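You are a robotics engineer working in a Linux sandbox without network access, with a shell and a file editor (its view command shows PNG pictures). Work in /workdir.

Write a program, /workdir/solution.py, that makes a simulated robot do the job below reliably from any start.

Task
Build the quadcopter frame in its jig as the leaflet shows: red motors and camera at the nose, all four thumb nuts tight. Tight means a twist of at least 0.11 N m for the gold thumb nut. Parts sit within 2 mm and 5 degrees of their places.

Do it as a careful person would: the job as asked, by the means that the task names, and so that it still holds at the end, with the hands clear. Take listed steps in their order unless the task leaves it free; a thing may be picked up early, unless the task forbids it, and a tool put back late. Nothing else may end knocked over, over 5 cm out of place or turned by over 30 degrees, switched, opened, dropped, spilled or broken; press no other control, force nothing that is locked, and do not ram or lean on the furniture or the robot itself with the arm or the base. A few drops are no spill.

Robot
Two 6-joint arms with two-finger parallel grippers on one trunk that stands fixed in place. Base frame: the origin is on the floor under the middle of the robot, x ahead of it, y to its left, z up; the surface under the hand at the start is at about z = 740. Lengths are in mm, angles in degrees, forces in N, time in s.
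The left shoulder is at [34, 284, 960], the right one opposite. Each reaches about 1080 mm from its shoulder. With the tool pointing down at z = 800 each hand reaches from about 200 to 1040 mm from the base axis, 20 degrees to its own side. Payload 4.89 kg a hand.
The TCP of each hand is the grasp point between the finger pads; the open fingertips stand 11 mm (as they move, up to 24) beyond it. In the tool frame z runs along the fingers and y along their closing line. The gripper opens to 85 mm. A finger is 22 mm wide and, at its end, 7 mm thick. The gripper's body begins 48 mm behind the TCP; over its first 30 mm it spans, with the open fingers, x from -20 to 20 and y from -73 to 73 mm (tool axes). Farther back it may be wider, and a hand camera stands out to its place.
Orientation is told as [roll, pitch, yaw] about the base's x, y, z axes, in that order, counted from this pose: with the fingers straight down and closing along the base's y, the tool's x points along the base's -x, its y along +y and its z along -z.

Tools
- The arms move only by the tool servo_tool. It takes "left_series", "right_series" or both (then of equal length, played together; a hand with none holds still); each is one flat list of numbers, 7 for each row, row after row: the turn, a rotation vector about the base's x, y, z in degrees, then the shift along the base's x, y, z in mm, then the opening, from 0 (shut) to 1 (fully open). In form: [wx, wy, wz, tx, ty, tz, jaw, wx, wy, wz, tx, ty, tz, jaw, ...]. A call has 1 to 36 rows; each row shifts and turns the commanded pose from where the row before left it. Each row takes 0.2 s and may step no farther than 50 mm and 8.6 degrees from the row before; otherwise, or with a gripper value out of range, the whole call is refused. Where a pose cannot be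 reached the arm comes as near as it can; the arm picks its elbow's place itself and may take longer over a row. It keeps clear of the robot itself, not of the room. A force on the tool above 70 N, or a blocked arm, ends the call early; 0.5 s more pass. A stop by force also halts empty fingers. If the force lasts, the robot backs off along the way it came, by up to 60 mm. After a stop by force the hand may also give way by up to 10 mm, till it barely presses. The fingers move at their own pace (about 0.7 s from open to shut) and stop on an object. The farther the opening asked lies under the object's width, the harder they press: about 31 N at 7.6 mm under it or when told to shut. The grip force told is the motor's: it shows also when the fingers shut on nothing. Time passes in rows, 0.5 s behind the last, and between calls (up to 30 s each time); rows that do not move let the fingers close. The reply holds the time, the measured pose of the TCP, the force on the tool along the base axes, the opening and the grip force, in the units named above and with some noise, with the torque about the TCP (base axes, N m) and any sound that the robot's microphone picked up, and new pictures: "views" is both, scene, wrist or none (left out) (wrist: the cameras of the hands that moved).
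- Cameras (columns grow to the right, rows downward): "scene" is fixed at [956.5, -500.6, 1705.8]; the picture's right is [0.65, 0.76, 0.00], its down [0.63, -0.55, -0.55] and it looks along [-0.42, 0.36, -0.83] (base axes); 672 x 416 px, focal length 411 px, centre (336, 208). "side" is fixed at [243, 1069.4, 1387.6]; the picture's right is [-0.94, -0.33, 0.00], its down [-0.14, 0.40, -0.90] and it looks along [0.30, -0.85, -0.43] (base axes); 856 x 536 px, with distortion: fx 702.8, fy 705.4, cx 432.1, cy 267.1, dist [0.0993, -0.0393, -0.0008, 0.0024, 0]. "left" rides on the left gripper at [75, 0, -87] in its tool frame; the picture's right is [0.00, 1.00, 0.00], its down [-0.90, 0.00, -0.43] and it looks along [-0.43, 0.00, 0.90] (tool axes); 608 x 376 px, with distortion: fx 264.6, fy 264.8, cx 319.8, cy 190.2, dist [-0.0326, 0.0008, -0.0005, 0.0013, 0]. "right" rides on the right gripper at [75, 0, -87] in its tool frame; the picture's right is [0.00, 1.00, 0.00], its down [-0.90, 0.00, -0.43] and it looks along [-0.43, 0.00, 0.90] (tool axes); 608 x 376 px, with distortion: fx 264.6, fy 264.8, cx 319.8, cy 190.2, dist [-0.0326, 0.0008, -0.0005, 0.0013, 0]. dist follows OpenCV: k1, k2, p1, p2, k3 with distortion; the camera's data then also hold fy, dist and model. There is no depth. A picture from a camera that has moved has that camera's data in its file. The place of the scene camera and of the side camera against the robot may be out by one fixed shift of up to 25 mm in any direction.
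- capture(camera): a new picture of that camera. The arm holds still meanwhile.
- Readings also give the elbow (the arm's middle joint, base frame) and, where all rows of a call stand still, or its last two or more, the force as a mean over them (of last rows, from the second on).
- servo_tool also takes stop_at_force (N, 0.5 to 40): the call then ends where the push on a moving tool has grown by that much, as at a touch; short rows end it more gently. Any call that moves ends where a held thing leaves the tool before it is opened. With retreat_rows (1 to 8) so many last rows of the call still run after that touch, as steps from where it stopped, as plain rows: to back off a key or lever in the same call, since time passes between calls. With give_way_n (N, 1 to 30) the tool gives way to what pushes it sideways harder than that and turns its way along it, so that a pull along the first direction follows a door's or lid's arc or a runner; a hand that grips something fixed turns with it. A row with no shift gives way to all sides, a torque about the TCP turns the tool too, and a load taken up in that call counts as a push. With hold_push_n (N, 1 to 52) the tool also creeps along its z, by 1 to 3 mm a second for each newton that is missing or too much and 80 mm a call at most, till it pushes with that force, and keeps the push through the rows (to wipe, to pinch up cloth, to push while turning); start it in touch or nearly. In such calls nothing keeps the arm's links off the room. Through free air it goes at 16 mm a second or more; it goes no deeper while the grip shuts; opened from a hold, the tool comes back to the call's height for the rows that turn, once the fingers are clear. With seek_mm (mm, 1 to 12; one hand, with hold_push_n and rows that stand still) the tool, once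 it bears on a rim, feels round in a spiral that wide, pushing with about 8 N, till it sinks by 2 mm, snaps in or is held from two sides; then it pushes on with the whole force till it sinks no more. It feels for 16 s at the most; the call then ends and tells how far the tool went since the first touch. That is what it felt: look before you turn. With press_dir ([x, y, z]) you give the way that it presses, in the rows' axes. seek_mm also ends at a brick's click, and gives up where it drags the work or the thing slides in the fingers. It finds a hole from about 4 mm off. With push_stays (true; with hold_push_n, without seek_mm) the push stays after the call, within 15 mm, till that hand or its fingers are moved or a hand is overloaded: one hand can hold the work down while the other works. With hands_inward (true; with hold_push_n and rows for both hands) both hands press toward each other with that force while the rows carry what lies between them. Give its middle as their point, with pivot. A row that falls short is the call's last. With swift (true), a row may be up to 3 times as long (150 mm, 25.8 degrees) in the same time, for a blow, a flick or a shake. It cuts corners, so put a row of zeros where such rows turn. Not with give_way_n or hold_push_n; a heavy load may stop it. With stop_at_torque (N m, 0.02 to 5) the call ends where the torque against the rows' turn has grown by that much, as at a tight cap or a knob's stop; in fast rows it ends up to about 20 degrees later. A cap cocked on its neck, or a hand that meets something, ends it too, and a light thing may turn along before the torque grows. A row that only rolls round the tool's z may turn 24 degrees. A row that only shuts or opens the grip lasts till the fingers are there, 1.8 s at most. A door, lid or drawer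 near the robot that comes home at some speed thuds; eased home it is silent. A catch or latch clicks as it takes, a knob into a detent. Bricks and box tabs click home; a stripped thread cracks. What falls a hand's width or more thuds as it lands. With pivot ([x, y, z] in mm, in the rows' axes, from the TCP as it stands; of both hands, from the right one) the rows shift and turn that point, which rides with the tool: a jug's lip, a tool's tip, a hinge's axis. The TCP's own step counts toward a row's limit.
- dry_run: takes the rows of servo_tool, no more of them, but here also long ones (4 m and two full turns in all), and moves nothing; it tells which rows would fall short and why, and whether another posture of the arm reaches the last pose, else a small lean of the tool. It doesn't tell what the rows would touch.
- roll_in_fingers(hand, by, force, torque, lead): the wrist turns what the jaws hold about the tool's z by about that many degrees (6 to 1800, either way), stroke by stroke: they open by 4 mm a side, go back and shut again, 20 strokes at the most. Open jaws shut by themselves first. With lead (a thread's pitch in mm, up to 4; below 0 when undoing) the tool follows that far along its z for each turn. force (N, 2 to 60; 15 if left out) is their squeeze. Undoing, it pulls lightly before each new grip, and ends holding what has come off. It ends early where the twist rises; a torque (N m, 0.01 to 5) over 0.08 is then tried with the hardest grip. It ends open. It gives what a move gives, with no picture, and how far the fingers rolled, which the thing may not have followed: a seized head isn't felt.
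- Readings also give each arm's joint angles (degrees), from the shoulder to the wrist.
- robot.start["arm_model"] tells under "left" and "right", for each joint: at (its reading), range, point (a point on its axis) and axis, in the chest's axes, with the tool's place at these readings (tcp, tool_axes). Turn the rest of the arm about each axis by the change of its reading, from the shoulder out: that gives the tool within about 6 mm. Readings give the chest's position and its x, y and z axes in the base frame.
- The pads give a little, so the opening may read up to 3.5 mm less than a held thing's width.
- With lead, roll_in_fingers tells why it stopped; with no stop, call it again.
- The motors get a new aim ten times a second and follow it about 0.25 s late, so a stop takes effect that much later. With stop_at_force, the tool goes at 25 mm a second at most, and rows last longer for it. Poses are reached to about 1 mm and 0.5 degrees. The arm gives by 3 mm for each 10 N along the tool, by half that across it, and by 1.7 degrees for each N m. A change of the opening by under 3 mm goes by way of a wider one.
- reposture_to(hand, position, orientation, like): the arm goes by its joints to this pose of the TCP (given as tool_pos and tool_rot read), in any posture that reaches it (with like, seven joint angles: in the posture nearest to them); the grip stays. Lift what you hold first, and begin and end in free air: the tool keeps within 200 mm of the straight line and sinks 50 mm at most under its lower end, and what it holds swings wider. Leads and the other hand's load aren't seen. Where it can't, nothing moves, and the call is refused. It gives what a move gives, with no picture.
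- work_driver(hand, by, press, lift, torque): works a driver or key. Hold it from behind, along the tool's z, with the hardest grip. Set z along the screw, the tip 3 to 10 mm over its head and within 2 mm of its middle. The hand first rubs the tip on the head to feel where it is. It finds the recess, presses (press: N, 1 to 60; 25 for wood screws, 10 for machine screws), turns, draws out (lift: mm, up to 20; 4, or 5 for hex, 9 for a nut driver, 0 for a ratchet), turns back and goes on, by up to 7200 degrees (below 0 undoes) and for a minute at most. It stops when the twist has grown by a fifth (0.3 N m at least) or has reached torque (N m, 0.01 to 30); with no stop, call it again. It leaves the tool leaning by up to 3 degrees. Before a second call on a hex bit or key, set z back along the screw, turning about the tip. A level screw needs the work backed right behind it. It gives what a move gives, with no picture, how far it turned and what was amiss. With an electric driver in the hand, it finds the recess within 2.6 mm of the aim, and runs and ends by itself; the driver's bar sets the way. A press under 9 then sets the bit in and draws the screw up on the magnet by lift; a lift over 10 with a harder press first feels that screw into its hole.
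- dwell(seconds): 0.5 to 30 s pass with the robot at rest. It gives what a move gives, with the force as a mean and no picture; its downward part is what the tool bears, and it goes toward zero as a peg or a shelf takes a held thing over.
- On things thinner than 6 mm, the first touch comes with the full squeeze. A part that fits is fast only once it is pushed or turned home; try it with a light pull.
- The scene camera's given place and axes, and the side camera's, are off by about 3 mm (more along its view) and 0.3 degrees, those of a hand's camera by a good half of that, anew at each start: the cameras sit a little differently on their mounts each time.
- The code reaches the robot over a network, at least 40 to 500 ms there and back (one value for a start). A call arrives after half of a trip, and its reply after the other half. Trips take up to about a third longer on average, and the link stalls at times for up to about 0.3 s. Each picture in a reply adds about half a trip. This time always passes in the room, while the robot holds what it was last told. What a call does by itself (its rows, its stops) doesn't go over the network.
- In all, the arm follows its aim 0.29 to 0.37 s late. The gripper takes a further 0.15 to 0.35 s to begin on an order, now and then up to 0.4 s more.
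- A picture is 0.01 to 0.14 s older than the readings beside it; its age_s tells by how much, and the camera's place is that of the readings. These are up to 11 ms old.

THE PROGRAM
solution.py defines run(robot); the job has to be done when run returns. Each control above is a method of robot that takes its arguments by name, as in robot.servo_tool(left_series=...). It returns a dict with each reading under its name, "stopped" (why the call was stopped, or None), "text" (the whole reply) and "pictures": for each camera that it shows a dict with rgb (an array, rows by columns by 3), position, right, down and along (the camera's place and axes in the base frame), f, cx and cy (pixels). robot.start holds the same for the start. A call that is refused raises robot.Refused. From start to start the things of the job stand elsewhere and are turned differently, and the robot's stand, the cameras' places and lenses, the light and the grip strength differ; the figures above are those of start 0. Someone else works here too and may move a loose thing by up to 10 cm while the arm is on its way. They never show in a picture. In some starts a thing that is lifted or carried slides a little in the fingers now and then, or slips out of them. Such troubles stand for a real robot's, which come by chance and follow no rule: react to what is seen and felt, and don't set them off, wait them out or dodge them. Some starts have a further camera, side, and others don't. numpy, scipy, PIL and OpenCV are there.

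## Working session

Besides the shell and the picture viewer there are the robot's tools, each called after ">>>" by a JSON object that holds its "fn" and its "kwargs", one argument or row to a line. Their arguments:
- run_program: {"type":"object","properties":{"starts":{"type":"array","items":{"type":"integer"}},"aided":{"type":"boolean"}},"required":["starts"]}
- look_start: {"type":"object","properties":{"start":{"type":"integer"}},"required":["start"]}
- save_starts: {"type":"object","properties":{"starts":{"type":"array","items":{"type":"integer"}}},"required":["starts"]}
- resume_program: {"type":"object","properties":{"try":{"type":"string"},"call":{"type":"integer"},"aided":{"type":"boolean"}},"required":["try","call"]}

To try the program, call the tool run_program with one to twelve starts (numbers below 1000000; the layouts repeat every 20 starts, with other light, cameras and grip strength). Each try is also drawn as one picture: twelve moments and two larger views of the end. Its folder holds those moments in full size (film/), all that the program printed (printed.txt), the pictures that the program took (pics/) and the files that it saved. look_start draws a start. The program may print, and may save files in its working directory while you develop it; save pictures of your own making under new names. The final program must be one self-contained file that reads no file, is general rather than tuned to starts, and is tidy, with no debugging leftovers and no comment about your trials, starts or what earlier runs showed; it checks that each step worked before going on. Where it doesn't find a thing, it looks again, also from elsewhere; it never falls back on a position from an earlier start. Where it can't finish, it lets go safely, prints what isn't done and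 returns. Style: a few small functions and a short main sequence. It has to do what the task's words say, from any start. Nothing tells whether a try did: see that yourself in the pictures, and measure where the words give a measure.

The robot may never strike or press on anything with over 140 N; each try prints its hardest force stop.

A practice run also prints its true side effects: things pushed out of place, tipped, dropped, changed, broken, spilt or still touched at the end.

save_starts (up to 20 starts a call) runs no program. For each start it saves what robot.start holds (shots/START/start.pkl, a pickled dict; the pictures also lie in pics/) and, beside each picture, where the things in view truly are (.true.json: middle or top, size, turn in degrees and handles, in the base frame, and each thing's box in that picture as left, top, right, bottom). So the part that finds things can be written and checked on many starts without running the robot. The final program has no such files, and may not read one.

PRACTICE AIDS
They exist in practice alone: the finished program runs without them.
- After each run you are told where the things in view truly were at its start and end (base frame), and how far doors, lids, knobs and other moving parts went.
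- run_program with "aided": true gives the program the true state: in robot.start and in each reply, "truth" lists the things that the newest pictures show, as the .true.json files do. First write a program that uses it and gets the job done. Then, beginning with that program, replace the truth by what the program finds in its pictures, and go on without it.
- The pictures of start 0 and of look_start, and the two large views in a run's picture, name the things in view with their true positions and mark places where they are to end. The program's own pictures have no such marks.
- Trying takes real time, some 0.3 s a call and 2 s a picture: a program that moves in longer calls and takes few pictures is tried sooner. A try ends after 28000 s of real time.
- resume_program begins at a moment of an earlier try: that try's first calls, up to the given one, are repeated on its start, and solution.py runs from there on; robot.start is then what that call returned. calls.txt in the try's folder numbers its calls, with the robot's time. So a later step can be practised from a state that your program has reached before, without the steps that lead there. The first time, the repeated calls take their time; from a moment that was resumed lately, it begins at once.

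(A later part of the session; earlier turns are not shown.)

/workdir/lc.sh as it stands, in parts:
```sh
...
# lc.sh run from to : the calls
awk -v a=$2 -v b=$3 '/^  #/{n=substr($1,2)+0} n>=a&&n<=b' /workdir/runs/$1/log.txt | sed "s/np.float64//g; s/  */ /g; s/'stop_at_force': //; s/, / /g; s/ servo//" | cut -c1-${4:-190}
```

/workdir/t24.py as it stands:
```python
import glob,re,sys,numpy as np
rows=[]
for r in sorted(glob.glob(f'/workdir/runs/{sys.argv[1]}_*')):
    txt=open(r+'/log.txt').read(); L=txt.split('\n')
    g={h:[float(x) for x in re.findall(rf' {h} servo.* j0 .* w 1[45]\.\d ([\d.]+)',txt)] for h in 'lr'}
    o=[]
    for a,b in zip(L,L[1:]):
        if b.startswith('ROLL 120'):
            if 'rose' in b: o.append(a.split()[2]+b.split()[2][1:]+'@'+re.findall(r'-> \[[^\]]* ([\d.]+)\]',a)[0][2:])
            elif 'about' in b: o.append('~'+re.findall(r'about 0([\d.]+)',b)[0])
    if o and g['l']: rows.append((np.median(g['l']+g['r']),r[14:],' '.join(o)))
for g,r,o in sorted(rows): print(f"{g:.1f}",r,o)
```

>>> {"fn": "run_program", "kwargs": {
  "starts": [52,53,54,55,56,57,58,59,60,61,62,63]
}}

```text
start 52: the program ran to its end; ended at 2041 s after 642 calls; force stops 0; side effects: none; picture: runs/031_start52/film.png
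truly, at the start (base frame, mm): red motor arm middle [595.0, 73.0, 760.0], turned -115.0 degrees; red motor arm middle [519.0, -447.0, 760.0], turned 168.0 degrees; blue motor arm middle [537.0, -355.0, 760.0], turned 2.0 degrees; blue motor arm middle [550.0, 216.0, 760.0], turned 38.0 degrees; flight stack plate middle [466.0, 73.0, 751.0], turned -165.0 degrees; green camera mount middle [826.0, 36.0, 753.0], turned -155.0 degrees; orange tail mount middle [731.0, -344.0, 753.0], turned -67.0 degrees; top deck middle [536.0, -535.0, 756.0], turned -96.0 degrees; gold thumb nut middle [752.0, 33.0, 746.0], turned 55.0 degrees; gold thumb nut middle [686.0, 194.0, 746.0], turned -143.0 degrees; gold thumb nut middle [682.0, -541.0, 746.0], turned -106.0 degrees; gold thumb nut middle [665.0, -434.0, 746.0], turned 128.0 degrees; bottom plate middle [578.0, -160.0, 783.0], turned -90.0 degrees; leaflet middle [916.0, -227.0, 873.0], turned -85.0 degrees; pen pot middle [1003.0, 250.0, 789.0], turned -90.0 degrees; plate rest middle [536.0, -535.0, 747.0], turned -96.0 degrees
truly, at the end (base frame, mm): red motor arm middle [500.0, -93.0, 783.0], turned 130.0 degrees; red motor arm middle [500.0, -228.0, 783.0], turned -130.0 degrees; blue motor arm middle [656.0, -228.0, 783.0], turned -50.0 degrees; blue motor arm middle [656.0, -93.0, 783.0], turned 50.0 degrees; flight stack plate middle [578.0, -161.0, 780.0], turned -90.0 degrees; green camera mount middle [529.0, -160.0, 784.0], turned -90.0 degrees; orange tail mount middle [628.0, -161.0, 784.0], turned -90.0 degrees; top deck middle [578.0, -161.0, 799.0], turned -90.0 degrees; gold thumb nut middle [540.0, -140.0, 806.0], turned -21.0 degrees; gold thumb nut middle [616.0, -140.0, 806.0], turned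 170.0 degrees; gold thumb nut middle [540.0, -180.0, 806.0], turned -111.0 degrees; gold thumb nut middle [616.0, -180.0, 806.0], turned 142.0 degrees; plate rest middle [536.0, -535.0, 747.0], turned -96.0 degrees
The frame is built and its four thumb nuts are tight.

start 53: the program ran to its end; ended at 2505 s after 847 calls; force stops 0; side effects: none; picture: runs/031_start53/film.png
truly, at the start (base frame, mm): red motor arm middle [838.0, 356.0, 760.0], turned -14.0 degrees; red motor arm middle [880.0, -77.0, 760.0], turned -100.0 degrees; blue motor arm middle [573.0, -330.0, 760.0], turned -94.0 degrees; blue motor arm middle [648.0, 325.0, 760.0], turned 169.0 degrees; flight stack plate middle [984.0, 363.0, 751.0], turned -120.0 degrees; green camera mount middle [654.0, 510.0, 753.0], turned -124.0 degrees; orange tail mount middle [805.0, -356.0, 753.0], turned 150.0 degrees; top deck middle [744.0, -255.0, 756.0], turned -86.0 degrees; gold thumb nut middle [690.0, 420.0, 746.0], turned -104.0 degrees; gold thumb nut middle [760.0, 249.0, 746.0], turned 136.0 degrees; gold thumb nut middle [896.0, -248.0, 746.0], turned 30.0 degrees; gold thumb nut middle [932.0, -261.0, 746.0], turned 126.0 degrees; plate rest middle [744.0, -255.0, 747.0], turned -86.0 degrees; bottom plate middle [728.0, 40.0, 783.0], turned -90.0 degrees
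truly, at the end (base frame, mm): red motor arm middle [650.0, 108.0, 783.0], turned 130.0 degrees; red motor arm middle [650.0, -27.0, 783.0], turned -130.0 degrees; blue motor arm middle [806.0, -28.0, 783.0], turned -50.0 degrees; blue motor arm middle [806.0, 107.0, 783.0], turned 50.0 degrees; flight stack plate middle [728.0, 40.0, 780.0], turned 90.0 degrees; green camera mount middle [679.0, 40.0, 784.0], turned -90.0 degrees; orange tail mount middle [778.0, 40.0, 784.0], turned -90.0 degrees; top deck middle [728.0, 40.0, 799.0], turned -90.0 degrees; gold thumb nut middle [766.0, 60.0, 806.0], turned -150.0 degrees; gold thumb nut middle [690.0, 60.0, 806.0], turned 108.0 degrees; gold thumb nut middle [766.0, 20.0, 806.0], turned 58.0 degrees; gold thumb nut middle [690.0, 20.0, 806.0], turned 50.0 degrees
Trying again: the red motor arm was not gripped as meant.
Trying again: the right hand was stopped: stopped in row 16 (right hand): the held thing left the tool; the commanded pose is now the measured one.
The frame is built and its four thumb nuts are tight.

start 54: the program ran to its end; ended at 2199 s after 691 calls; force stops 0; side effects: none; picture: runs/031_start54/film.png
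truly, at the start (base frame, mm): red motor arm middle [825.0, 214.0, 760.0], turned 101.0 degrees; red motor arm middle [747.0, -578.0, 760.0], turned 9.0 degrees; blue motor arm middle [542.0, -396.0, 760.0], turned -108.0 degrees; blue motor arm middle [506.0, 178.0, 760.0], turned 71.0 degrees; flight stack plate middle [670.0, 236.0, 751.0], turned -157.0 degrees; green camera mount middle [557.0, 56.0, 753.0], turned -153.0 degrees; orange tail mount middle [700.0, -491.0, 753.0], turned -122.0 degrees; top deck middle [560.0, -553.0, 756.0], turned -90.0 degrees; gold thumb nut middle [746.0, 167.0, 746.0], turned 175.0 degrees; gold thumb nut middle [585.0, 153.0, 746.0], turned 81.0 degrees; gold thumb nut middle [670.0, -424.0, 746.0], turned 24.0 degrees; gold thumb nut middle [785.0, -515.0, 746.0], turned 73.0 degrees; bottom plate middle [628.0, -160.0, 783.0], turned -90.0 degrees; leaflet middle [893.0, -123.0, 873.0], turned -86.0 degrees
truly, at the end (base frame, mm): red motor arm middle [550.0, -92.0, 783.0], turned 130.0 degrees; red motor arm middle [549.0, -227.0, 783.0], turned -130.0 degrees; blue motor arm middle [705.0, -227.0, 783.0], turned -50.0 degrees; blue motor arm middle [705.0, -92.0, 783.0], turned 50.0 degrees; flight stack plate middle [628.0, -160.0, 780.0], turned -90.0 degrees; green camera mount middle [579.0, -160.0, 784.0], turned -90.0 degrees; orange tail mount middle [678.0, -160.0, 784.0], turned -90.0 degrees; top deck middle [628.0, -160.0, 799.0], turned -91.0 degrees; gold thumb nut middle [590.0, -140.0, 806.0], turned 147.0 degrees; gold thumb nut middle [666.0, -140.0, 806.0], turned 52.0 degrees; gold thumb nut middle [666.0, -180.0, 806.0], turned 38.0 degrees; gold thumb nut middle [590.0, -180.0, 806.0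], turned 67.0 degrees; plate rest middle [560.0, -553.0, 747.0], turned -90.0 degrees
Trying again: the red motor arm is not where it was seen.
The frame is built and its four thumb nuts are tight.

start 55: the program ran to its end; ended at 2098 s after 617 calls; force stops 0; side effects: none; picture: runs/031_start55/film.png
truly, at the start (base frame, mm): red motor arm middle [715.0, 202.0, 760.0], turned 6.0 degrees; red motor arm middle [536.0, -300.0, 760.0], turned 6.0 degrees; blue motor arm middle [704.0, -255.0, 760.0], turned -10.0 degrees; blue motor arm middle [531.0, 172.0, 760.0], turned 5.0 degrees; flight stack plate middle [705.0, 448.0, 751.0], turned -49.0 degrees; green camera mount middle [565.0, 340.0, 753.0], turned -11.0 degrees; orange tail mount middle [845.0, -469.0, 753.0], turned 154.0 degrees; top deck middle [570.0, -399.0, 756.0], turned -78.0 degrees; gold thumb nut middle [700.0, 304.0, 746.0], turned -27.0 degrees; gold thumb nut middle [715.0, 256.0, 746.0], turned -81.0 degrees; gold thumb nut middle [771.0, -343.0, 746.0], turned 21.0 degrees; gold thumb nut middle [741.0, -383.0, 746.0], turned 44.0 degrees; plate rest middle [570.0, -399.0, 747.0], turned -78.0 degrees; bottom plate middle [628.0, -10.0, 783.0], turned -90.0 degrees; leaflet middle [924.0, 41.0, 873.0], turned -96.0 degrees
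truly, at the end (base frame, mm): red motor arm middle [550.0, 58.0, 783.0], turned 130.0 degrees; red motor arm middle [550.0, -77.0, 783.0], turned -131.0 degrees; blue motor arm middle [706.0, -77.0, 783.0], turned -50.0 degrees; blue motor arm middle [706.0, 58.0, 783.0], turned 50.0 degrees; flight stack plate middle [628.0, -10.0, 780.0], turned -90.0 degrees; green camera mount middle [580.0, -10.0, 784.0], turned -90.0 degrees; orange tail mount middle [678.0, -10.0, 784.0], turned -89.0 degrees; top deck middle [628.0, -10.0, 799.0], turned -90.0 degrees; gold thumb nut middle [666.0, 10.0, 806.0], turned -31.0 degrees; gold thumb nut middle [590.0, 10.0, 806.0], turned -142.0 degrees; gold thumb nut middle [666.0, -30.0, 806.0], turned -4.0 degrees; gold thumb nut middle [590.0, -30.0, 806.0], turned 66.0 degrees; plate rest middle [570.0, -399.0, 747.0], turned -78.0 degrees
Trying again: the thumb nut is not where it was seen.
The frame is built and its four thumb nuts are tight.

start 56: the program ran to its end; ended at 2543 s after 904 calls; force stops 0; side effects: none; picture: runs/031_start56/film.png
truly, at the start (base frame, mm): red motor arm middle [540.0, 173.0, 760.0], turned 26.0 degrees; red motor arm middle [670.0, -445.0, 760.0], turned 3.0 degrees; blue motor arm middle [635.0, -245.0, 760.0], turned 31.0 degrees; blue motor arm middle [675.0, 447.0, 760.0], turned -179.0 degrees; flight stack plate middle [533.0, 322.0, 751.0], turned 65.0 degrees; green camera mount middle [829.0, 385.0, 753.0], turned -99.0 degrees; orange tail mount middle [760.0, -244.0, 753.0], turned -165.0 degrees; top deck middle [591.0, -347.0, 756.0], turned -87.0 degrees; gold thumb nut middle [727.0, 269.0, 746.0], turned 45.0 degrees; gold thumb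 nut middle [776.0, 168.0, 746.0], turned -165.0 degrees; gold thumb nut middle [883.0, -345.0, 746.0], turned 106.0 degrees; gold thumb nut middle [776.0, -333.0, 746.0], turned 32.0 degrees; bottom plate middle [628.0, -10.0, 783.0], turned -90.0 degrees; plate rest middle [591.0, -347.0, 747.0], turned -87.0 degrees; leaflet middle [924.0, -85.0, 873.0], turned -89.0 degrees
truly, at the end (base frame, mm): red motor arm middle [550.0, 57.0, 783.0], turned 130.0 degrees; red motor arm middle [550.0, -77.0, 783.0], turned -131.0 degrees; blue motor arm middle [706.0, -78.0, 783.0], turned -50.0 degrees; blue motor arm middle [706.0, 57.0, 783.0], turned 50.0 degrees; flight stack plate middle [628.0, -11.0, 780.0], turned 90.0 degrees; green camera mount middle [580.0, -11.0, 784.0], turned -90.0 degrees; orange tail mount middle [678.0, -10.0, 784.0], turned -90.0 degrees; top deck middle [628.0, -10.0, 799.0], turned -90.0 degrees; gold thumb nut middle [666.0, 9.0, 806.0], turned -12.0 degrees; gold thumb nut middle [590.0, 10.0, 806.0], turned 108.0 degrees; gold thumb nut middle [590.0, -30.0, 806.0], turned -75.0 degrees; gold thumb nut middle [666.0, -31.0, 806.0], turned -9.0 degrees; plate rest middle [591.0, -347.0, 747.0], turned -87.0 degrees
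Trying again: the red motor arm is not where it was seen.
Trying again: the left hand was stopped: stopped in row 6 (left hand): the held thing left the tool; the commanded pose is now the measured one.
Trying again: the red motor arm did not slide down to its seat.
Trying again: the red motor arm did not slide down to its seat.
Trying again: the blue motor arm did not slide down to its seat.
The frame is built and its four thumb nuts are tight.

start 57: the program ran to its end; ended at 2187 s after 716 calls; force stops 0; side effects: none; picture: runs/031_start57/film.png
truly, at the start (base frame, mm): red motor arm middle [758.0, 186.0, 760.0], turned 8.0 degrees; red motor arm middle [587.0, -408.0, 760.0], turned 62.0 degrees; blue motor arm middle [625.0, -266.0, 760.0], turned 26.0 degrees; blue motor arm middle [604.0, 233.0, 760.0], turned -53.0 degrees; flight stack plate middle [887.0, 377.0, 751.0], turned -10.0 degrees; green camera mount middle [623.0, 366.0, 753.0], turned 38.0 degrees; orange tail mount middle [849.0, -386.0, 753.0], turned 106.0 degrees; top deck middle [698.0, -422.0, 756.0], turned -90.0 degrees; gold thumb nut middle [694.0, 383.0, 746.0], turned 24.0 degrees; gold thumb nut middle [891.0, 235.0, 746.0], turned 149.0 degrees; gold thumb nut middle [768.0, -275.0, 746.0], turned 156.0 degrees; gold thumb nut middle [849.0, -309.0, 746.0], turned 36.0 degrees; plate rest middle [698.0, -422.0, 747.0], turned -90.0 degrees; bottom plate middle [728.0, -60.0, 783.0], turned -90.0 degrees
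truly, at the end (base frame, mm): red motor arm middle [650.0, 7.0, 783.0], turned 130.0 degrees; red motor arm middle [650.0, -127.0, 783.0], turned -130.0 degrees; blue motor arm middle [806.0, -128.0, 783.0], turned -50.0 degrees; blue motor arm middle [806.0, 8.0, 783.0], turned 50.0 degrees; flight stack plate middle [728.0, -60.0, 780.0], turned -90.0 degrees; green camera mount middle [679.0, -60.0, 784.0], turned -90.0 degrees; orange tail mount middle [778.0, -60.0, 784.0], turned -90.0 degrees; top deck middle [728.0, -60.0, 799.0], turned -90.0 degrees; gold thumb nut middle [766.0, -40.0, 806.0], turned -60.0 degrees; gold thumb nut middle [690.0, -40.0, 806.0], turned 44.0 degrees; gold thumb nut middle [766.0, -80.0, 806.0], turned 152.0 degrees; gold thumb nut middle [690.0, -80.0, 806.0], turned 17.0 degrees; plate rest middle [698.0, -422.0, 747.0], turned -90.0 degrees
The frame is built and its four thumb nuts are tight.

start 58: the program ran to its end; ended at 2641 s after 801 calls; force stops 0; side effects: none; picture: runs/031_start58/film.png
truly, at the start (base frame, mm): red motor arm middle [507.0, 194.0, 760.0], turned 1.0 degrees; red motor arm middle [545.0, -335.0, 760.0], turned -3.0 degrees; blue motor arm middle [495.0, -246.0, 760.0], turned -29.0 degrees; blue motor arm middle [630.0, 292.0, 760.0], turned 10.0 degrees; flight stack plate middle [462.0, 329.0, 751.0], turned -68.0 degrees; green camera mount middle [640.0, 160.0, 753.0], turned 57.0 degrees; orange tail mount middle [800.0, -462.0, 753.0], turned -107.0 degrees; top deck middle [584.0, -462.0, 756.0], turned -111.0 degrees; gold thumb nut middle [871.0, 271.0, 746.0], turned 153.0 degrees; gold thumb nut middle [833.0, 235.0, 746.0], turned -74.0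 degrees; gold thumb nut middle [891.0, -307.0, 746.0], turned 138.0 degrees; gold thumb nut middle [644.0, -294.0, 746.0], turned -46.0 degrees; bottom plate middle [578.0, -60.0, 783.0], turned -90.0 degrees; plate rest middle [584.0, -462.0, 747.0], turned -111.0 degrees; pen pot middle [1003.0, 350.0, 789.0], turned -90.0 degrees
truly, at the end (base frame, mm): red motor arm middle [500.0, 7.0, 783.0], turned 130.0 degrees; red motor arm middle [501.0, -128.0, 783.0], turned -130.0 degrees; blue motor arm middle [656.0, -128.0, 783.0], turned -50.0 degrees; blue motor arm middle [656.0, 7.0, 783.0], turned 50.0 degrees; flight stack plate middle [578.0, -60.0, 780.0], turned -90.0 degrees; green camera mount middle [529.0, -61.0, 784.0], turned -90.0 degrees; orange tail mount middle [628.0, -60.0, 784.0], turned -90.0 degrees; top deck middle [578.0, -60.0, 799.0], turned -89.0 degrees; gold thumb nut middle [540.0, -40.0, 806.0], turned 79.0 degrees; gold thumb nut middle [616.0, -40.0, 806.0], turned -140.0 degrees; gold thumb nut middle [540.0, -80.0, 806.0], turned -7.0 degrees; gold thumb nut middle [616.0, -80.0, 806.0], turned -43.0 degrees; plate rest middle [584.0, -462.0, 747.0], turned -111.0 degrees
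Trying again: the right hand was stopped: stopped in row 11 (right hand): the held thing left the tool; the commanded pose is now the measured one.
Trying again: the right hand was stopped: stopped in row 12 (right hand): the held thing left the tool; the commanded pose is now the measured one.
Trying again: a thumb nut did not go down to the deck.
solution.py:1366: UserWarning: Gimbal lock detected. Setting third angle to zero since it is not possible to uniquely determine all angles.
  pick(bench, hand, part, grip)
The frame is built and its four thumb nuts are tight.

start 59: the program ran to its end; ended at 2578 s after 794 calls; force stops 0; side effects: none; picture: runs/031_start59/film.png
truly, at the start (base frame, mm): red motor arm middle [608.0, 189.0, 760.0], turned -166.0 degrees; red motor arm middle [621.0, -291.0, 760.0], turned -6.0 degrees; blue motor arm middle [622.0, -212.0, 760.0], turned 1.0 degrees; blue motor arm middle [653.0, 265.0, 760.0], turned 0.0 degrees; flight stack plate middle [578.0, 352.0, 751.0], turned 166.0 degrees; green camera mount middle [863.0, 372.0, 753.0], turned 2.0 degrees; orange tail mount middle [778.0, -465.0, 753.0], turned -129.0 degrees; top deck middle [574.0, -386.0, 756.0], turned -109.0 degrees; gold thumb nut middle [969.0, 205.0, 746.0], turned -112.0 degrees; gold thumb nut middle [840.0, 305.0, 746.0], turned -58.0 degrees; gold thumb nut middle [752.0, -229.0, 746.0], turned -2.0 degrees; gold thumb nut middle [704.0, -434.0, 746.0], turned 93.0 degrees; bottom plate middle [678.0, -10.0, 783.0], turned -90.0 degrees; plate rest middle [574.0, -386.0, 747.0], turned -109.0 degrees; leaflet middle [998.0, -118.0, 873.0], turned -96.0 degrees
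truly, at the end (base frame, mm): red motor arm middle [600.0, 57.0, 783.0], turned 130.0 degrees; red motor arm middle [600.0, -77.0, 783.0], turned -130.0 degrees; blue motor arm middle [756.0, -77.0, 783.0], turned -50.0 degrees; blue motor arm middle [756.0, 57.0, 783.0], turned 50.0 degrees; flight stack plate middle [678.0, -10.0, 780.0], turned 90.0 degrees; green camera mount middle [630.0, -10.0, 784.0], turned -90.0 degrees; orange tail mount middle [728.0, -10.0, 784.0], turned -90.0 degrees; top deck middle [678.0, -10.0, 799.0], turned -90.0 degrees; gold thumb nut middle [640.0, 10.0, 806.0], turned 140.0 degrees; gold thumb nut middle [716.0, 10.0, 806.0], turned -92.0 degrees; gold thumb nut middle [640.0, -30.0, 806.0], turned -12.0 degrees; gold thumb nut middle [716.0, -30.0, 806.0], turned 103.0 degrees; plate rest middle [574.0, -386.0, 747.0], turned -109.0 degrees
Trying again: the red motor arm is not where it was seen.
The frame is built and its four thumb nuts are tight.

start 60: the program ran to its end; ended at 2032 s after 655 calls; force stops 0; side effects: none; picture: runs/031_start60/film.png
truly, at the start (base frame, mm): red motor arm middle [569.0, 144.0, 760.0], turned -2.0 degrees; red motor arm middle [532.0, -301.0, 760.0], turned 0.0 degrees; blue motor arm middle [613.0, -240.0, 760.0], turned 6.0 degrees; blue motor arm middle [507.0, 217.0, 760.0], turned -3.0 degrees; flight stack plate middle [612.0, 338.0, 751.0], turned 62.0 degrees; green camera mount middle [800.0, 232.0, 753.0], turned -68.0 degrees; orange tail mount middle [589.0, -558.0, 753.0], turned -50.0 degrees; top deck middle [489.0, -404.0, 756.0], turned -128.0 degrees; gold thumb nut middle [833.0, 315.0, 746.0], turned -117.0 degrees; gold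 thumb nut middle [652.0, 217.0, 746.0], turned -56.0 degrees; gold thumb nut middle [666.0, -454.0, 746.0], turned 130.0 degrees; gold thumb nut middle [657.0, -547.0, 746.0], turned 166.0 degrees; plate rest middle [489.0, -404.0, 747.0], turned -128.0 degrees; bottom plate middle [578.0, -60.0, 783.0], turned -90.0 degrees; leaflet middle [918.0, -128.0, 873.0], turned -102.0 degrees
truly, at the end (base frame, mm): red motor arm middle [500.0, 7.0, 783.0], turned 129.0 degrees; red motor arm middle [500.0, -128.0, 783.0], turned -130.0 degrees; blue motor arm middle [655.0, -128.0, 783.0], turned -50.0 degrees; blue motor arm middle [655.0, 7.0, 783.0], turned 50.0 degrees; flight stack plate middle [577.0, -60.0, 780.0], turned 90.0 degrees; green camera mount middle [529.0, -61.0, 784.0], turned -90.0 degrees; orange tail mount middle [627.0, -60.0, 784.0], turned -90.0 degrees; top deck middle [577.0, -61.0, 799.0], turned -90.0 degrees; gold thumb nut middle [540.0, -40.0, 806.0], turned -177.0 degrees; gold thumb nut middle [616.0, -40.0, 806.0], turned -110.0 degrees; gold thumb nut middle [616.0, -80.0, 806.0], turned 145.0 degrees; gold thumb nut middle [540.0, -80.0, 806.0], turned 175.0 degrees; plate rest middle [489.0, -404.0, 747.0], turned -128.0 degrees
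The frame is built and its four thumb nuts are tight.

start 61: the program ran to its end; ended at 2095 s after 708 calls; force stops 0; side effects: none; picture: runs/031_start61/film.png
truly, at the start (base frame, mm): red motor arm middle [676.0, 121.0, 760.0], turned -8.0 degrees; red motor arm middle [743.0, -360.0, 760.0], turned -2.0 degrees; blue motor arm middle [698.0, -259.0, 760.0], turned -7.0 degrees; blue motor arm middle [582.0, 306.0, 760.0], turned -79.0 degrees; flight stack plate middle [695.0, 406.0, 751.0], turned -96.0 degrees; green camera mount middle [665.0, 191.0, 753.0], turned -166.0 degrees; orange tail mount middle [547.0, -513.0, 753.0], turned -65.0 degrees; top deck middle [711.0, -433.0, 756.0], turned -92.0 degrees; gold thumb nut middle [834.0, 342.0, 746.0], turned 114.0 degrees; gold thumb nut middle [733.0, 256.0, 746.0], turned -127.0 degrees; gold thumb nut middle [906.0, -218.0, 746.0], turned 126.0 degrees; gold thumb nut middle [854.0, -327.0, 746.0], turned 134.0 degrees; bottom plate middle [678.0, -60.0, 783.0], turned -90.0 degrees; plate rest middle [711.0, -433.0, 747.0], turned -92.0 degrees
truly, at the end (base frame, mm): red motor arm middle [601.0, 7.0, 783.0], turned 130.0 degrees; red motor arm middle [600.0, -128.0, 783.0], turned -130.0 degrees; blue motor arm middle [756.0, -128.0, 783.0], turned -50.0 degrees; blue motor arm middle [756.0, 7.0, 783.0], turned 50.0 degrees; flight stack plate middle [678.0, -61.0, 780.0], turned -90.0 degrees; green camera mount middle [630.0, -61.0, 784.0], turned -90.0 degrees; orange tail mount middle [729.0, -60.0, 784.0], turned -90.0 degrees; top deck middle [678.0, -61.0, 799.0], turned -90.0 degrees; gold thumb nut middle [640.0, -40.0, 806.0], turned 55.0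 degrees; gold thumb nut middle [716.0, -41.0, 806.0], turned 170.0 degrees; gold thumb nut middle [640.0, -80.0, 806.0], turned 112.0 degrees; gold thumb nut middle [716.0, -81.0, 806.0], turned 131.0 degrees; plate rest middle [711.0, -433.0, 747.0], turned -92.0 degrees
Trying again: the red motor arm is not where it was seen.
Trying again: the right hand was stopped: stopped in row 17 (right hand): the held thing left the tool; the commanded pose is now the measured one.
The frame is built and its four thumb nuts are tight.

start 62: the program ran to its end; ended at 2398 s after 812 calls; force stops 0; side effects: none; picture: runs/031_start62/film.png
truly, at the start (base frame, mm): red motor arm middle [500.0, 466.0, 760.0], turned 117.0 degrees; red motor arm middle [551.0, -215.0, 760.0], turned 172.0 degrees; blue motor arm middle [540.0, -137.0, 760.0], turned 176.0 degrees; blue motor arm middle [554.0, 306.0, 760.0], turned 93.0 degrees; flight stack plate middle [797.0, 474.0, 751.0], turned 176.0 degrees; green camera mount middle [817.0, 311.0, 753.0], turned -62.0 degrees; orange tail mount middle [716.0, -170.0, 753.0], turned 58.0 degrees; top deck middle [592.0, -298.0, 756.0], turned -105.0 degrees; gold thumb nut middle [618.0, 363.0, 746.0], turned 157.0 degrees; gold thumb nut middle [701.0, 387.0, 746.0], turned 140.0 degrees; gold thumb nut middle [740.0, -247.0, 746.0], turned 174.0 degrees; gold thumb nut middle [622.0, -400.0, 746.0], turned 125.0 degrees; bottom plate middle [628.0, 40.0, 783.0], turned -90.0 degrees; leaflet middle [916.0, 0.0, 873.0], turned -97.0 degrees; plate rest middle [592.0, -298.0, 747.0], turned -105.0 degrees
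truly, at the end (base frame, mm): red motor arm middle [550.0, 107.0, 783.0], turned 130.0 degrees; red motor arm middle [550.0, -28.0, 783.0], turned -130.0 degrees; blue motor arm middle [706.0, -28.0, 783.0], turned -50.0 degrees; blue motor arm middle [705.0, 107.0, 783.0], turned 50.0 degrees; flight stack plate middle [628.0, 39.0, 780.0], turned 90.0 degrees; green camera mount middle [579.0, 40.0, 784.0], turned -90.0 degrees; orange tail mount middle [678.0, 39.0, 784.0], turned -90.0 degrees; top deck middle [628.0, 39.0, 799.0], turned -90.0 degrees; gold thumb nut middle [666.0, 59.0, 806.0], turned 93.0 degrees; gold thumb nut middle [590.0, 60.0, 806.0], turned 104.0 degrees; gold thumb nut middle [590.0, 20.0, 806.0], turned 117.0 degrees; gold thumb nut middle [666.0, 19.0, 806.0], turned 132.0 degrees; plate rest middle [592.0, -298.0, 747.0], turned -105.0 degrees
Trying again: the red motor arm did not slide down to its seat.
Trying again: the left hand was stopped: stopped in row 7 (left hand): the held thing left the tool; the commanded pose is now the measured one.
Trying again: the left hand was stopped: stopped in row 26 (left hand): the held thing left the tool; the commanded pose is now the measured one.
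Trying again: the right hand touched something.
Trying again: the thumb nut is not where it was seen.
The frame is built and its four thumb nuts are tight.

start 63: the program ran to its end; ended at 2321 s after 697 calls; force stops 0; side effects: none; picture: runs/031_start63/film.png
truly, at the start (base frame, mm): red motor arm middle [684.0, 237.0, 760.0], turned -22.0 degrees; red motor arm middle [920.0, -120.0, 760.0], turned -89.0 degrees; blue motor arm middle [773.0, -209.0, 760.0], turned 160.0 degrees; blue motor arm middle [964.0, 403.0, 760.0], turned 107.0 degrees; flight stack plate middle [691.0, 437.0, 751.0], turned -79.0 degrees; green camera mount middle [971.0, 231.0, 753.0], turned 152.0 degrees; orange tail mount middle [717.0, -342.0, 753.0], turned 128.0 degrees; top deck middle [627.0, -243.0, 756.0], turned -118.0 degrees; gold thumb nut middle [814.0, 209.0, 746.0], turned 51.0 degrees; gold thumb nut middle [912.0, 212.0, 746.0], turned -10.0 degrees; gold thumb nut middle [842.0, -420.0, 746.0], turned -13.0 degrees; gold thumb nut middle [909.0, -280.0, 746.0], turned 135.0 degrees; plate rest middle [627.0, -243.0, 747.0], turned -118.0 degrees; bottom plate middle [728.0, -10.0, 783.0], turned -90.0 degrees
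truly, at the end (base frame, mm): red motor arm middle [651.0, 57.0, 783.0], turned 130.0 degrees; red motor arm middle [650.0, -78.0, 783.0], turned -130.0 degrees; blue motor arm middle [806.0, -78.0, 783.0], turned -50.0 degrees; blue motor arm middle [806.0, 57.0, 783.0], turned 50.0 degrees; flight stack plate middle [728.0, -11.0, 780.0], turned -90.0 degrees; green camera mount middle [680.0, -11.0, 784.0], turned -90.0 degrees; orange tail mount middle [778.0, -11.0, 784.0], turned -90.0 degrees; top deck middle [728.0, -11.0, 799.0], turned -90.0 degrees; gold thumb nut middle [766.0, 10.0, 806.0], turned 18.0 degrees; gold thumb nut middle [690.0, 9.0, 806.0], turned -56.0 degrees; gold thumb nut middle [690.0, -31.0, 806.0], turned -15.0 degrees; gold thumb nut middle [766.0, -30.0, 806.0], turned 137.0 degrees; plate rest middle [627.0, -243.0, 747.0], turned -118.0 degrees
Trying again: the red motor arm is not where it was seen.
The frame is built and its four thumb nuts are tight.
```

```bash
cd /workdir; python3 sm.py 031 2>&1 | cut -c1-220 | head -70
```

```text
== 031_start52 642 2041.3 mount w54 lean15 room18.6 down0 [v51 s0.94 z0 r0,1]
== 031_start53 847 2505.0 down0 [v36 s0.92 z-1 r-0,-0] 
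   v38 T:the red motor arm was not gripped as meant [v43 s0.92 z-1 r-0,-1] stack w40 lean15 room15.8 down0 [v59 s0.89 z-0 r-0,0] 
   v86 T:slipped out [v91 s0.99 z0 r-1,-0]
== 031_start54 691 2199.0 
   v21 T:the red motor arm is not where it was seen [v26 s0.91 z-1 r-1,-0]
== 031_start55 617 2098.1 
   v74 T:the thumb nut is not where it was seen [v79 s0.99 z0 r-0,0]
== 031_start56 904 2543.2 
   v21 T:the red motor arm is not where it was seen [v26 s0.91 z-1 r0,-1] 
   v28 T:slipped out [v33 s0.92 z-1 r0,-0] 
   v47 T:the red motor arm did not slide down to its seat down0 [v52 s0.92 z-1 r0,-1] 
   v56 T:the red motor arm did not slide down to its seat down0 [v61 s0.93 z-1 r-0,-1] 
   v70 T:the blue motor arm did not slide down to its seat down0 [v75 s0.92 z0 r-1,-0] nut w15 lean15 room2.4 down0 [v110 s1.0 z-0 r-0,-1]
== 031_start57 716 2187.2 
== 031_start58 801 2640.4 
   v33 T:slipped out [v38 s0.88 z-0 r-0,-1] 
   v61 T:slipped out [v66 s0.93 z-0 r-0,-0] nut w15 lean15 room3.3 down0 [v86 s1.0 z0 r-0,0] 
   v98 T:a thumb nut did not go down to the deck [v103 s0.68 z18 r74,-82] nut w15 lean29 room0.7 down0 [v109 s0.98 z12 r180,-0] nut w15 lean15 room20.7 down105 [v115 s0.85 z7 r-94,-56] nut w15 lean4 room33.8 down30 [v121
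== 031_start59 794 2577.3 
   v21 T:the red motor arm is not where it was seen [v26 s0.9 z-0 r0,-0] nut w15 lean15 room25.1 down0 [v84 s1.0 z1 r0,-1]
== 031_start60 655 2031.6 
== 031_start61 708 2094.8 
   v21 T:the red motor arm is not where it was seen [v26 s0.93 z-1 r-0,-0] 
   v69 T:slipped out [v74 s1.0 z0 r0,-0]
== 031_start62 812 2397.6 
   v24 T:the red motor arm did not slide down to its seat down0 [v29 s0.93 z-0 r0,-0] 
   v32 T:slipped out [v37 s0.92 z-0 r0,-0] 
   v60 T:slipped out [v65 s0.88 z-0 r-0,-0] 
   v84 T:the right hand touched something down0 [v89 s0.92 z0 r0,0] 
   v108 T:the thumb nut is not where it was seen [v113 s1.0 z0 r-0,-0]
== 031_start63 697 2320.8 
   v21 T:the red motor arm is not where it was seen [v26 s0.9 z-1 r0,-1] mount w54 lean15 room11.1 down0 [v57 s0.94 z-0 r-0,-1]
```

```bash
cd /workdir && python3 t24.py '031*' | cut -c1-200; for s in $(seq 52 63); do echo -n "$s "; grep -h "^END" runs/031_start$s/log.txt | tr -s ' ' | cut -c1-150 | tr '\n' ' '; grep -c "ROLL 300.*rose" runs/031_start$s/log.txt; done; python3 sm.py 031 | grep "did not go down" | cut -c200-900
```

```text
24.8 031_start62 l.15@8.7 r.135@8.3 r.15@7.1 l.15@8.2
27.7 031_start63 l.15@8.0 r.15@6.1 r.15@7.5 l.15@7.9
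28.8 031_start53 l.15@6.3 r.15@7.9 r.15@8.0 l.15@7.7
29.8 031_start57 l.15@7.6 r.15@8.5 r.15@7.9 l.15@7.3
29.9 031_start52 l.15@7.6 r.135@7.7 r.15@8.1 l.15@8.8
32.8 031_start56 l.15@7.0 r.15@8.4 r.15@8.0 l.15@7.8
37.7 031_start55 l.15@7.8 r.15@8.3 r.15@7.8 l.15@8.7
37.7 031_start59 l.15@7.3 r.15@7.8 r.15@7.7 l.15@8.5
39.8 031_start58 l.15@8.1 r.15@9.0 r.15@8.7 l.15@8.5
40.8 031_start60 l.15@6.8 r.15@7.8 r.15@8.9 l.15@8.6
41.9 031_start61 l.15@7.5 r.15@7.9 r.15@8.5 l.15@8.1
43.7 031_start54 l.15@7.8 r.15@7.7 r.15@8.2 l.15@8.2
52 END [ 0.4 -0.2 -0.1] [-0.6 0.4 0. ] [-0.7 0. 0.2] [-0.1 0.3 0.1] [ 0.1 -0.1 0.3] 4
53 END [ 0. 0.2 -0.3] [0. 0.5 0.2] [-0.4 0.6 0.3] [-0.4 0.5 0.8] [0.1 0.7 0.2] 4
54 END [-0.4 0.2 -0.2] [-0.2 0.1 -0. ] [-0.2 0.3 0.3] [ 0.3 -0.1 0.3] [-0.1 0.2 0. ] 4
55 END [ 0.5 0.2 -0. ] [0.2 0.4 0.1] [-0.2 0.7 0.4] [ 0.2 -0.3 -0.6] [-0.3 -0.1 0.1] 4
56 END [ 0.3 -0.5 0. ] [-0.2 -0. -0.1] [-0.4 0.5 0.4] [-0.1 -0.7 -0.6] [-0.1 0.6 0.2] 4
57 END [-0.1 0.4 -0.1] [-0.6 0.3 -0.3] [-0.5 0.6 0.3] [-0.1 0.4 -0.1] [ 0.1 0.3 -0. ] 3
58 END [ 0. -0.3 0.1] [-0.1 -0. -0.2] [-0.5 -0.1 -0.1] [-0.3 0.3 0. ] [ 0.1 -0.2 0.2] 4
59 END [0.3 0.2 0.3] [-0. -0.2 -0.7] [-0.8 -0.5 -0.3] [-0.7 -0.3 -0.5] [-0.7 -0.7 -0.6] 4
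60 END [-0.4 -0.2 0. ] [-0.6 -0.7 -0.8] [-0.6 -0. -0.2] [-0.1 0.2 0.3] [-0.7 -0.2 -0. ] 4
61 END [ 0.3 -0.5 -0.1] [-0.5 0.1 -0. ] [-0.4 0.4 0.1] [-0.2 -0.1 0.1] [-0.4 -0. 0.1] 4
62 END [-0.2 -0.4 -0.1] [-0.5 0.4 -0.2] [-0.5 0.8 0.4] [ 0. -0.2 -0. ] [-0.3 0.6 0.1] 3
63 END [ 0.5 -0.5 0.1] [-0.3 -0.4 -0.3] [-0.3 0.6 0.1] [-0.4 -0.4 -0.4] [-0.3 -0.4 -0.4] 4
room33.8 down30 [v121 s1.0 z1 r0,-1]
```

```bash
cd /workdir && grep -n "HELD\|ENTER\|HOME\|TROUBLE\|PLACED\|^CAL" runs/031_start56/log.txt | head -62 | cut -c1-130
```

```text
24:CAL [627.97 -10.   739.94   0.     0.    -0.06] [ 0.01 -1.85  1.82 -0.21  0.06 -0.1 ] [np.float64(0.93), np.float64(0.97), np.f
46:CAL [627.96  -9.97 739.94   0.     0.    -0.12] [ 1.02 -0.93  2.37 -0.13 -0.09  0.13] [np.float64(0.94), np.float64(0.94), np.f
59:TROUBLE the red motor arm is not where it was seen
92:TROUBLE the left hand was stopped: stopped in row 6 (left hand): the held thing left the tool; the commanded pose is now the me
125:HELD [ 0.13 -0.03 -0.   -0.    0.    0.02] 0.92
128:HELD [-0.04  0.07 -0.   -0.    0.    0.01] 0.85
133:ENTER [0 0] [ 0.03 -0.17 -5.2 ] [-0.1 -0.3 -0.8]
136:HOME [0 0] [-0.27  0.63 -0.2 ] [-0.1  0.8  1.2]
141:PLACED red motor arm 1 [ 0.6  -0.89 -0.    0.    0.    0.46] 0.8
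158:HELD [ 0.08  0.04 -0.   -0.    0.    0.01] 0.89
161:HELD [ 0.03  0.05 -0.   -0.    0.    0.01] 0.9
167:ENTER [0 0] [-0.7   0.28 -5.6 ] [ 0.8 -0.3 -0.8]
170:HOME [0 0] [-0.1   0.08 -0.  ] [ 0.2 -0.5  0. ]
175:PLACED blue motor arm 1 [ 0.04  0.41 -0.   -0.   -0.   -0.24] 0.81
192:HELD [ 0.66  0.44 -0.    0.    0.   -0.02] 0.91
195:HELD [ 0.6  -0.21  0.    0.    0.   -0.01] 0.64
200:ENTER [0 0] [-0.06  0.49 -4.1 ] [ 0.5 -0.6  0.7]
203:HOME [0 0] [-0.06  0.39  8.2 ] [-0.1 -0.7  0.9]
210:HOME [1.3 0. ] [ 0.84 -0.31  8.5 ] [-0.8 -0.9  0.6]
217:HOME [-1.3  0. ] [-0.96  0.29  8.5 ] [0.8 0.5 1.4]
224:HOME [0.65 1.13] [0.24 0.49 8.2 ] [-3.  -2.2  0.1]
232:HOME [-0.65 -1.13] [-0.36 -1.11  8.3 ] [0.6 0.1 1. ]
239:HOME [-0.65  1.13] [-0.66  0.39  8.2 ] [1.2 0.9 0.5]
246:HOME [ 0.65 -1.13] [ 0.34 -0.91  5.6 ] [ 0.1 -0.1 -1.2]
249:TROUBLE the red motor arm did not slide down to its seat
284:HELD [ 0.26  0.39 -0.    0.    0.   -0.02] 0.92
287:HELD [ 0.27 -0.17  0.    0.    0.   -0.01] 0.85
293:ENTER [0 0] [-0.    0.29 -4.  ] [ 0.1  0.4 -0.5]
296:HOME [0 0] [-0.1  -0.31  4.9 ] [-0.1  0.3  0.7]
302:HOME [1.3 0. ] [ 0.7  -0.01  5.5 ] [ 0.3 -0.8  1.2]
308:HOME [-1.3  0. ] [-0.8   0.09  5.1 ] [-0.4  0.4  0.4]
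314:HOME [0.65 1.13] [0.3  0.69 5.3 ] [0.2 0.1 0.8]
320:HOME [-0.65 -1.13] [-0.5  -0.61  4.9 ] [ 0.  -0.2  0.5]
326:HOME [-0.65  1.13] [-0.6   0.99  5.1 ] [-0.3  0.4  0.6]
332:HOME [ 0.65 -1.13] [-0.   -0.81  5.3 ] [0.7 0.2 0.9]
335:TROUBLE the red motor arm did not slide down to its seat
370:HELD [ 0.3   0.19 -0.   -0.    0.   -0.  ] 0.92
373:HELD [-0.03  0.04 -0.    0.    0.   -0.01] 0.9
378:ENTER [0 0] [ 0.03  0.48 -4.8 ] [ 0.2 -0.6  0. ]
381:HOME [0 0] [ 0.53  0.48 -0.2 ] [-0.8 -0.4  0.1]
386:PLACED red motor arm 1 [-0.66  0.03 -0.    0.   -0.   -0.26] 0.86
402:HELD [ 0.15  0.33 -0.   -0.    0.   -0.01] 0.94
405:HELD [ 0.41 -0.1  -0.    0.    0.   -0.01] 0.8
410:ENTER [0 0] [-0.02 -1.01 -5.1 ] [ 1.5  0.3 -0.2]
413:HOME [0 0] [ 0.78 -0.81  5.4 ] [0.1 1.1 0.5]
419:HOME [1.3 0. ] [0.98 0.29 5.3 ] [ 0.4 -0.1  0.7]
425:HOME [-1.3  0. ] [-0.42 -0.01  5.3 ] [-0.8  0.5  1.3]
431:HOME [0.65 1.13] [0.98 1.29 5.2 ] [-0.2  0.5  1.4]
437:HOME [-0.65 -1.13] [-0.22 -1.11  5.1 ] [0.3 0.5 0.8]
443:HOME [-0.65  1.13] [-0.62  0.39  5.  ] [1.5 0.3 0.4]
449:HOME [ 0.65 -1.13] [ 0.48 -0.61  5.2 ] [ 0.8 -1.   0.4]
452:TROUBLE the blue motor arm did not slide down to its seat
488:HELD [ 0.26  0.39 -0.    0.    0.   -0.02] 0.92
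491:HELD [-0.16 -0.07 -0.    0.    0.   -0.02] 0.85
496:ENTER [0 0] [ 0.27  0.33 -4.8 ] [ 0.7 -0.4 -0.2]
499:HOME [0 0] [0.37 0.33 0.3 ] [-0.1  0.8  0.8]
504:PLACED blue motor arm 1 [-0.16  0.05  0.    0.   -0.    0.05] 0.79
521:HELD [ 0.21  0.11 -0.   -0.    0.    0.01] 0.84
524:HELD [-0.16 -0.    0.   -0.    0.   -0.  ] 0.86
529:ENTER [0 0] [ 0.38  0.48 -4.4 ] [-0.5 -0.6 -0.1]
532:HOME [0 0] [ 0.28  0.08 -0.1 ] [-1.4  0.2  5.9]
537:PLACED flight stack 1 [ 0.44  0.18 -0.   -0.   -0.    0.05] 0.77
```

```bash
cd /workdir && n=$(grep -n "TROUBLE a thumb" runs/031_start58/log.txt | cut -d: -f1); sed -n "$((n-26)),$((n+3))p" runs/031_start58/log.txt | grep -v view | sed -E "s/ M \[[^]]*\]//; s/'stop_at_force'/sf/" | cut -c1-170; echo; n=$(grep -n "TROUBLE the right hand touched" runs/031_start62/log.txt | cut -d: -f1); sed -n "$((n-12)),$((n+1))p" runs/031_start62/log.txt | grep -v view | sed -E "s/ M \[[^]]*\]//; s/'stop_at_force'/sf/" | cut -c1-170
```

```text
  #414 1375.3 l servo n4 d[-0.42  0.11  0.3 ] j26 {sf: 6} -> [870.8, 270.5, 793.3] [-0.1, 0.1, 0.1] F [-0.1, 0.8, -0.3] w 26.5 0.1  
  #415 1377.8 l servo n7 d[  0.16   0.07 -20.74] j26 {sf: 5} -> [870.7, 270.3, 772.2] [-0.1, 0.1, 0.1] F [-0.3, -1.1, 0.6] w 26.5 0.0  
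SEEN [ 0.06  0.27 -0.   -0.   -0.    0.  ] 0.94
  #417 1380.6 l servo n6 d[ 0.06  0.27 -5.  ] j26 {sf: 4} -> [870.8, 270.4, 768.6] [-0.1, 0.1, 0.1] F [-0.4, -0.2, -0.1] w 26.5 0.0  
  #418 1382.2 l servo n1 d[0. 0. 0.] j0  -> [870.3, 270.7, 768.5] [-0.1, 0.1, 0.1] F [0.1, 0.1, 0.1] w 14.8 40.1  
  #419 1384.4 l servo n6 d[ 0.  0. 15.] j0  -> [870.1, 270.7, 782.6] [-0.1, 0.1, 0.1] F [-0.6, -0.1, 0.1] w 14.8 39.1  
HELD [ 0.33 -0.03  0.    0.    0.    0.  ] 0.95
  #421 1393.2 l servo n36 d[-332.43 -310.15   64.63] j0  -> [538.7, -38.4, 848.2] [-0.4, 0.0, -29.7] F [-0.6, 0.4, -0.3] w 14.8 39.7  
  #422 1394.7 l servo n2 d[ 0.  0. -1.] j0  -> [538.6, -38.4, 847.3] [-0.4, 0.0, -29.7] F [0.1, 1.0, 0.4] w 14.8 39.9  
HELD [ 2.39  0.03  0.   -0.    0.    0.  ] 0.85
  #424 1397.0 l servo n4 d[-0.69  0.39 -3.33] j0 {sf: 6} -> [538.5, -38.4, 843.7] [-0.4, 0.0, -29.7] F [-0.4, -0.1, 0.7] w 14.8 39.9  
  #425 1398.8 l servo n4 d[-0.79  0.29 -3.45] j0 {sf: 6} -> [537.2, -37.0, 839.5] [-0.4, 0.0, -29.7] F [0.3, 0.1, 0.8] w 14.8 39.9  
  #426 1400.7 l servo n4 d[-0.54 -0.86 -3.06] j0 {sf: 6} -> [537.1, -38.8, 837.4] [0.1, 0.4, -30.2] F [0.8, 0.3, 0.0] w 14.8 40.0  
  #427 1402.6 l servo n4 d[-0.18  0.33 -0.4 ] j0 {sf: 6} -> [537.0, -38.7, 836.6] [0.1, 0.4, -30.1] F [0.8, 0.5, -0.8] w 14.8 39.2  
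  #428 1405.8 l servo n11 d[-0.13  0.29 -6.54] j0 {sf: 8} -> [536.2, -38.2, 831.1] [0.0, -0.1, -30.1] F [-0.6, 0.5, 2.4] w 14.8 40.1  
ENTER [0 0] [-0.51 -0.14 -3.4 ] [-0.6  0.5  2.4]
  #429 1427.0 l roll_  {'hand': 'left', 'by': 660, 'torque': 0.07, 'lead': 0.7} -> [535.9, -39.3, 830.2] [0.2, 0.2, 0.4] F [-0.3, 0.9, 0.0] w 0.0 31.9 the grip shut on no
ROLL 660 0.07 the grip shut on nothing
  #430 1429.6 l servo n8 d[ 0.  0. 20.] j0  -> [535.5, -39.2, 849.7] [0.3, 0.2, 0.4] F [-0.1, -0.1, 0.8] w 0.0 32.1  
  #431 1431.3 l servo n1 d[0. 0. 0.] j4  -> [535.5, -39.2, 849.8] [0.3, 0.2, 0.4] F [0.4, 0.3, 0.3] w 4.4 0.0  
  #432 1436.9 l servo n23 d[  0.     0.   -17.85] j4 {sf: 4} -> [536.1, -39.0, 832.0] [0.3, 0.2, 0.4] F [-0.3, -0.8, 0.3] w 4.4 0.1  
NUT TOP -4.3643432774463236
  #433 1438.7 l servo n4 d[0. 0. 5.] j4  -> [536.3, -39.9, 835.9] [0.3, 0.2, 0.4] F [-0.1, 0.3, 0.0] w 4.4 0.1  
TROUBLE a thumb nut did not go down to the deck
  #434 1440.2 l servo n1 d[0. 0. 0.] j14  -> [536.2, -40.0, 836.0] [0.2, 0.2, 0.4] F [-0.3, 0.3, -0.2] w 14.0 0.0  
  #435 1442.2 l servo n5 d[ 0.04 -0.04 12.  ] j14  -> [535.3, -39.5, 849.0] [0.2, 0.2, 0.4] F [-0.5, 0.7, -0.1] w 14.0 0.1  
  #436 1444.0 l servo n4 d[ 0.16 -0.16 45.  ] j14  -> [536.1, -39.6, 893.9] [0.3, 0.2, 0.4] F [0.0, 0.4, -0.2] w 14.0 0.1  

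  #393 770.8 r servo n5 d[0. 0. 3.] j0  -> [629.6, 40.8, 816.3] [-0.2, 0.3, -0.1] F [-5.4, -2.2, -0.7] w 53.9 25.1  
  #394 772.3 r servo n4 d[-0.59 -0.03 -0.33] j0 {sf: 6} -> [629.2, 40.7, 816.8] [-0.1, 0.1, -0.1] F [-1.8, -0.7, -0.9] w 53.9 24.9  
  #395 773.9 r servo n4 d[-0.67 -0.09 -0.29] j0 {sf: 6} -> [629.2, 40.7, 817.1] [-0.1, 0.1, -0.1] F [-0.2, 0.3, 0.1] w 53.9 24.9  
  #396 775.4 r servo n4 d[-1.05 -0.2  -0.51] j0 {sf: 6} -> [629.1, 40.8, 817.0] [-0.2, 0.0, -0.1] F [1.4, -2.7, 0.3] w 53.9 24.8  
  #397 776.9 r servo n4 d[-1.21 -0.37 -0.57] j0 {sf: 6} -> [627.2, 40.8, 815.9] [0.0, -0.2, -0.1] F [4.8, 0.1, 1.2] w 53.9 25.0  
  #398 779.6 r servo n9 d[ 0.21 -0.2  -6.73] j0 {sf: 8} -> [627.3, 40.4, 814.4] [0.0, 0.0, -0.1] F [2.7, 0.9, 0.2] w 53.9 24.9 stopped in row 9 (right hand): the force on
HOME [-1.3  0. ] [-1.35  0.04  3.  ] [2.7 0.9 0.2]
  #399 781.4 r servo n5 d[0. 0. 3.] j0  -> [627.3, 40.5, 817.7] [0.0, -0.1, -0.1] F [3.5, 1.6, -1.2] w 53.9 25.1  
  #400 782.9 r servo n4 d[ 0.54  0.23 -0.33] j0 {sf: 6} -> [627.5, 40.4, 817.0] [-0.1, 0.0, -0.1] F [0.6, -0.2, -0.2] w 53.9 24.6  
  #401 784.5 r servo n4 d[ 0.67  0.31 -0.32] j0 {sf: 6} -> [628.2, 40.8, 816.6] [-0.1, 0.1, -0.1] F [-1.5, -1.2, -0.4] w 53.9 24.6  
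  #402 786.0 r servo n4 d[ 0.79  0.35 -0.26] j0 {sf: 6} -> [628.3, 40.9, 816.6] [-0.2, 0.0, -0.1] F [0.8, -3.1, 0.2] w 53.9 24.4  
  #403 787.6 r servo n4 d[ 0.38  0.14 -0.08] j0 {sf: 6} -> [628.5, 40.9, 816.4] [-0.1, 0.1, 0.0] F [-1.1, -1.1, 0.7] w 53.9 25.0 stopped in row 4 (right hand): the force 
TROUBLE the right hand touched something
SET DOWN [ 567.86 -179.95  760.49    0.      0.09    0.  ] part tilt 0
```

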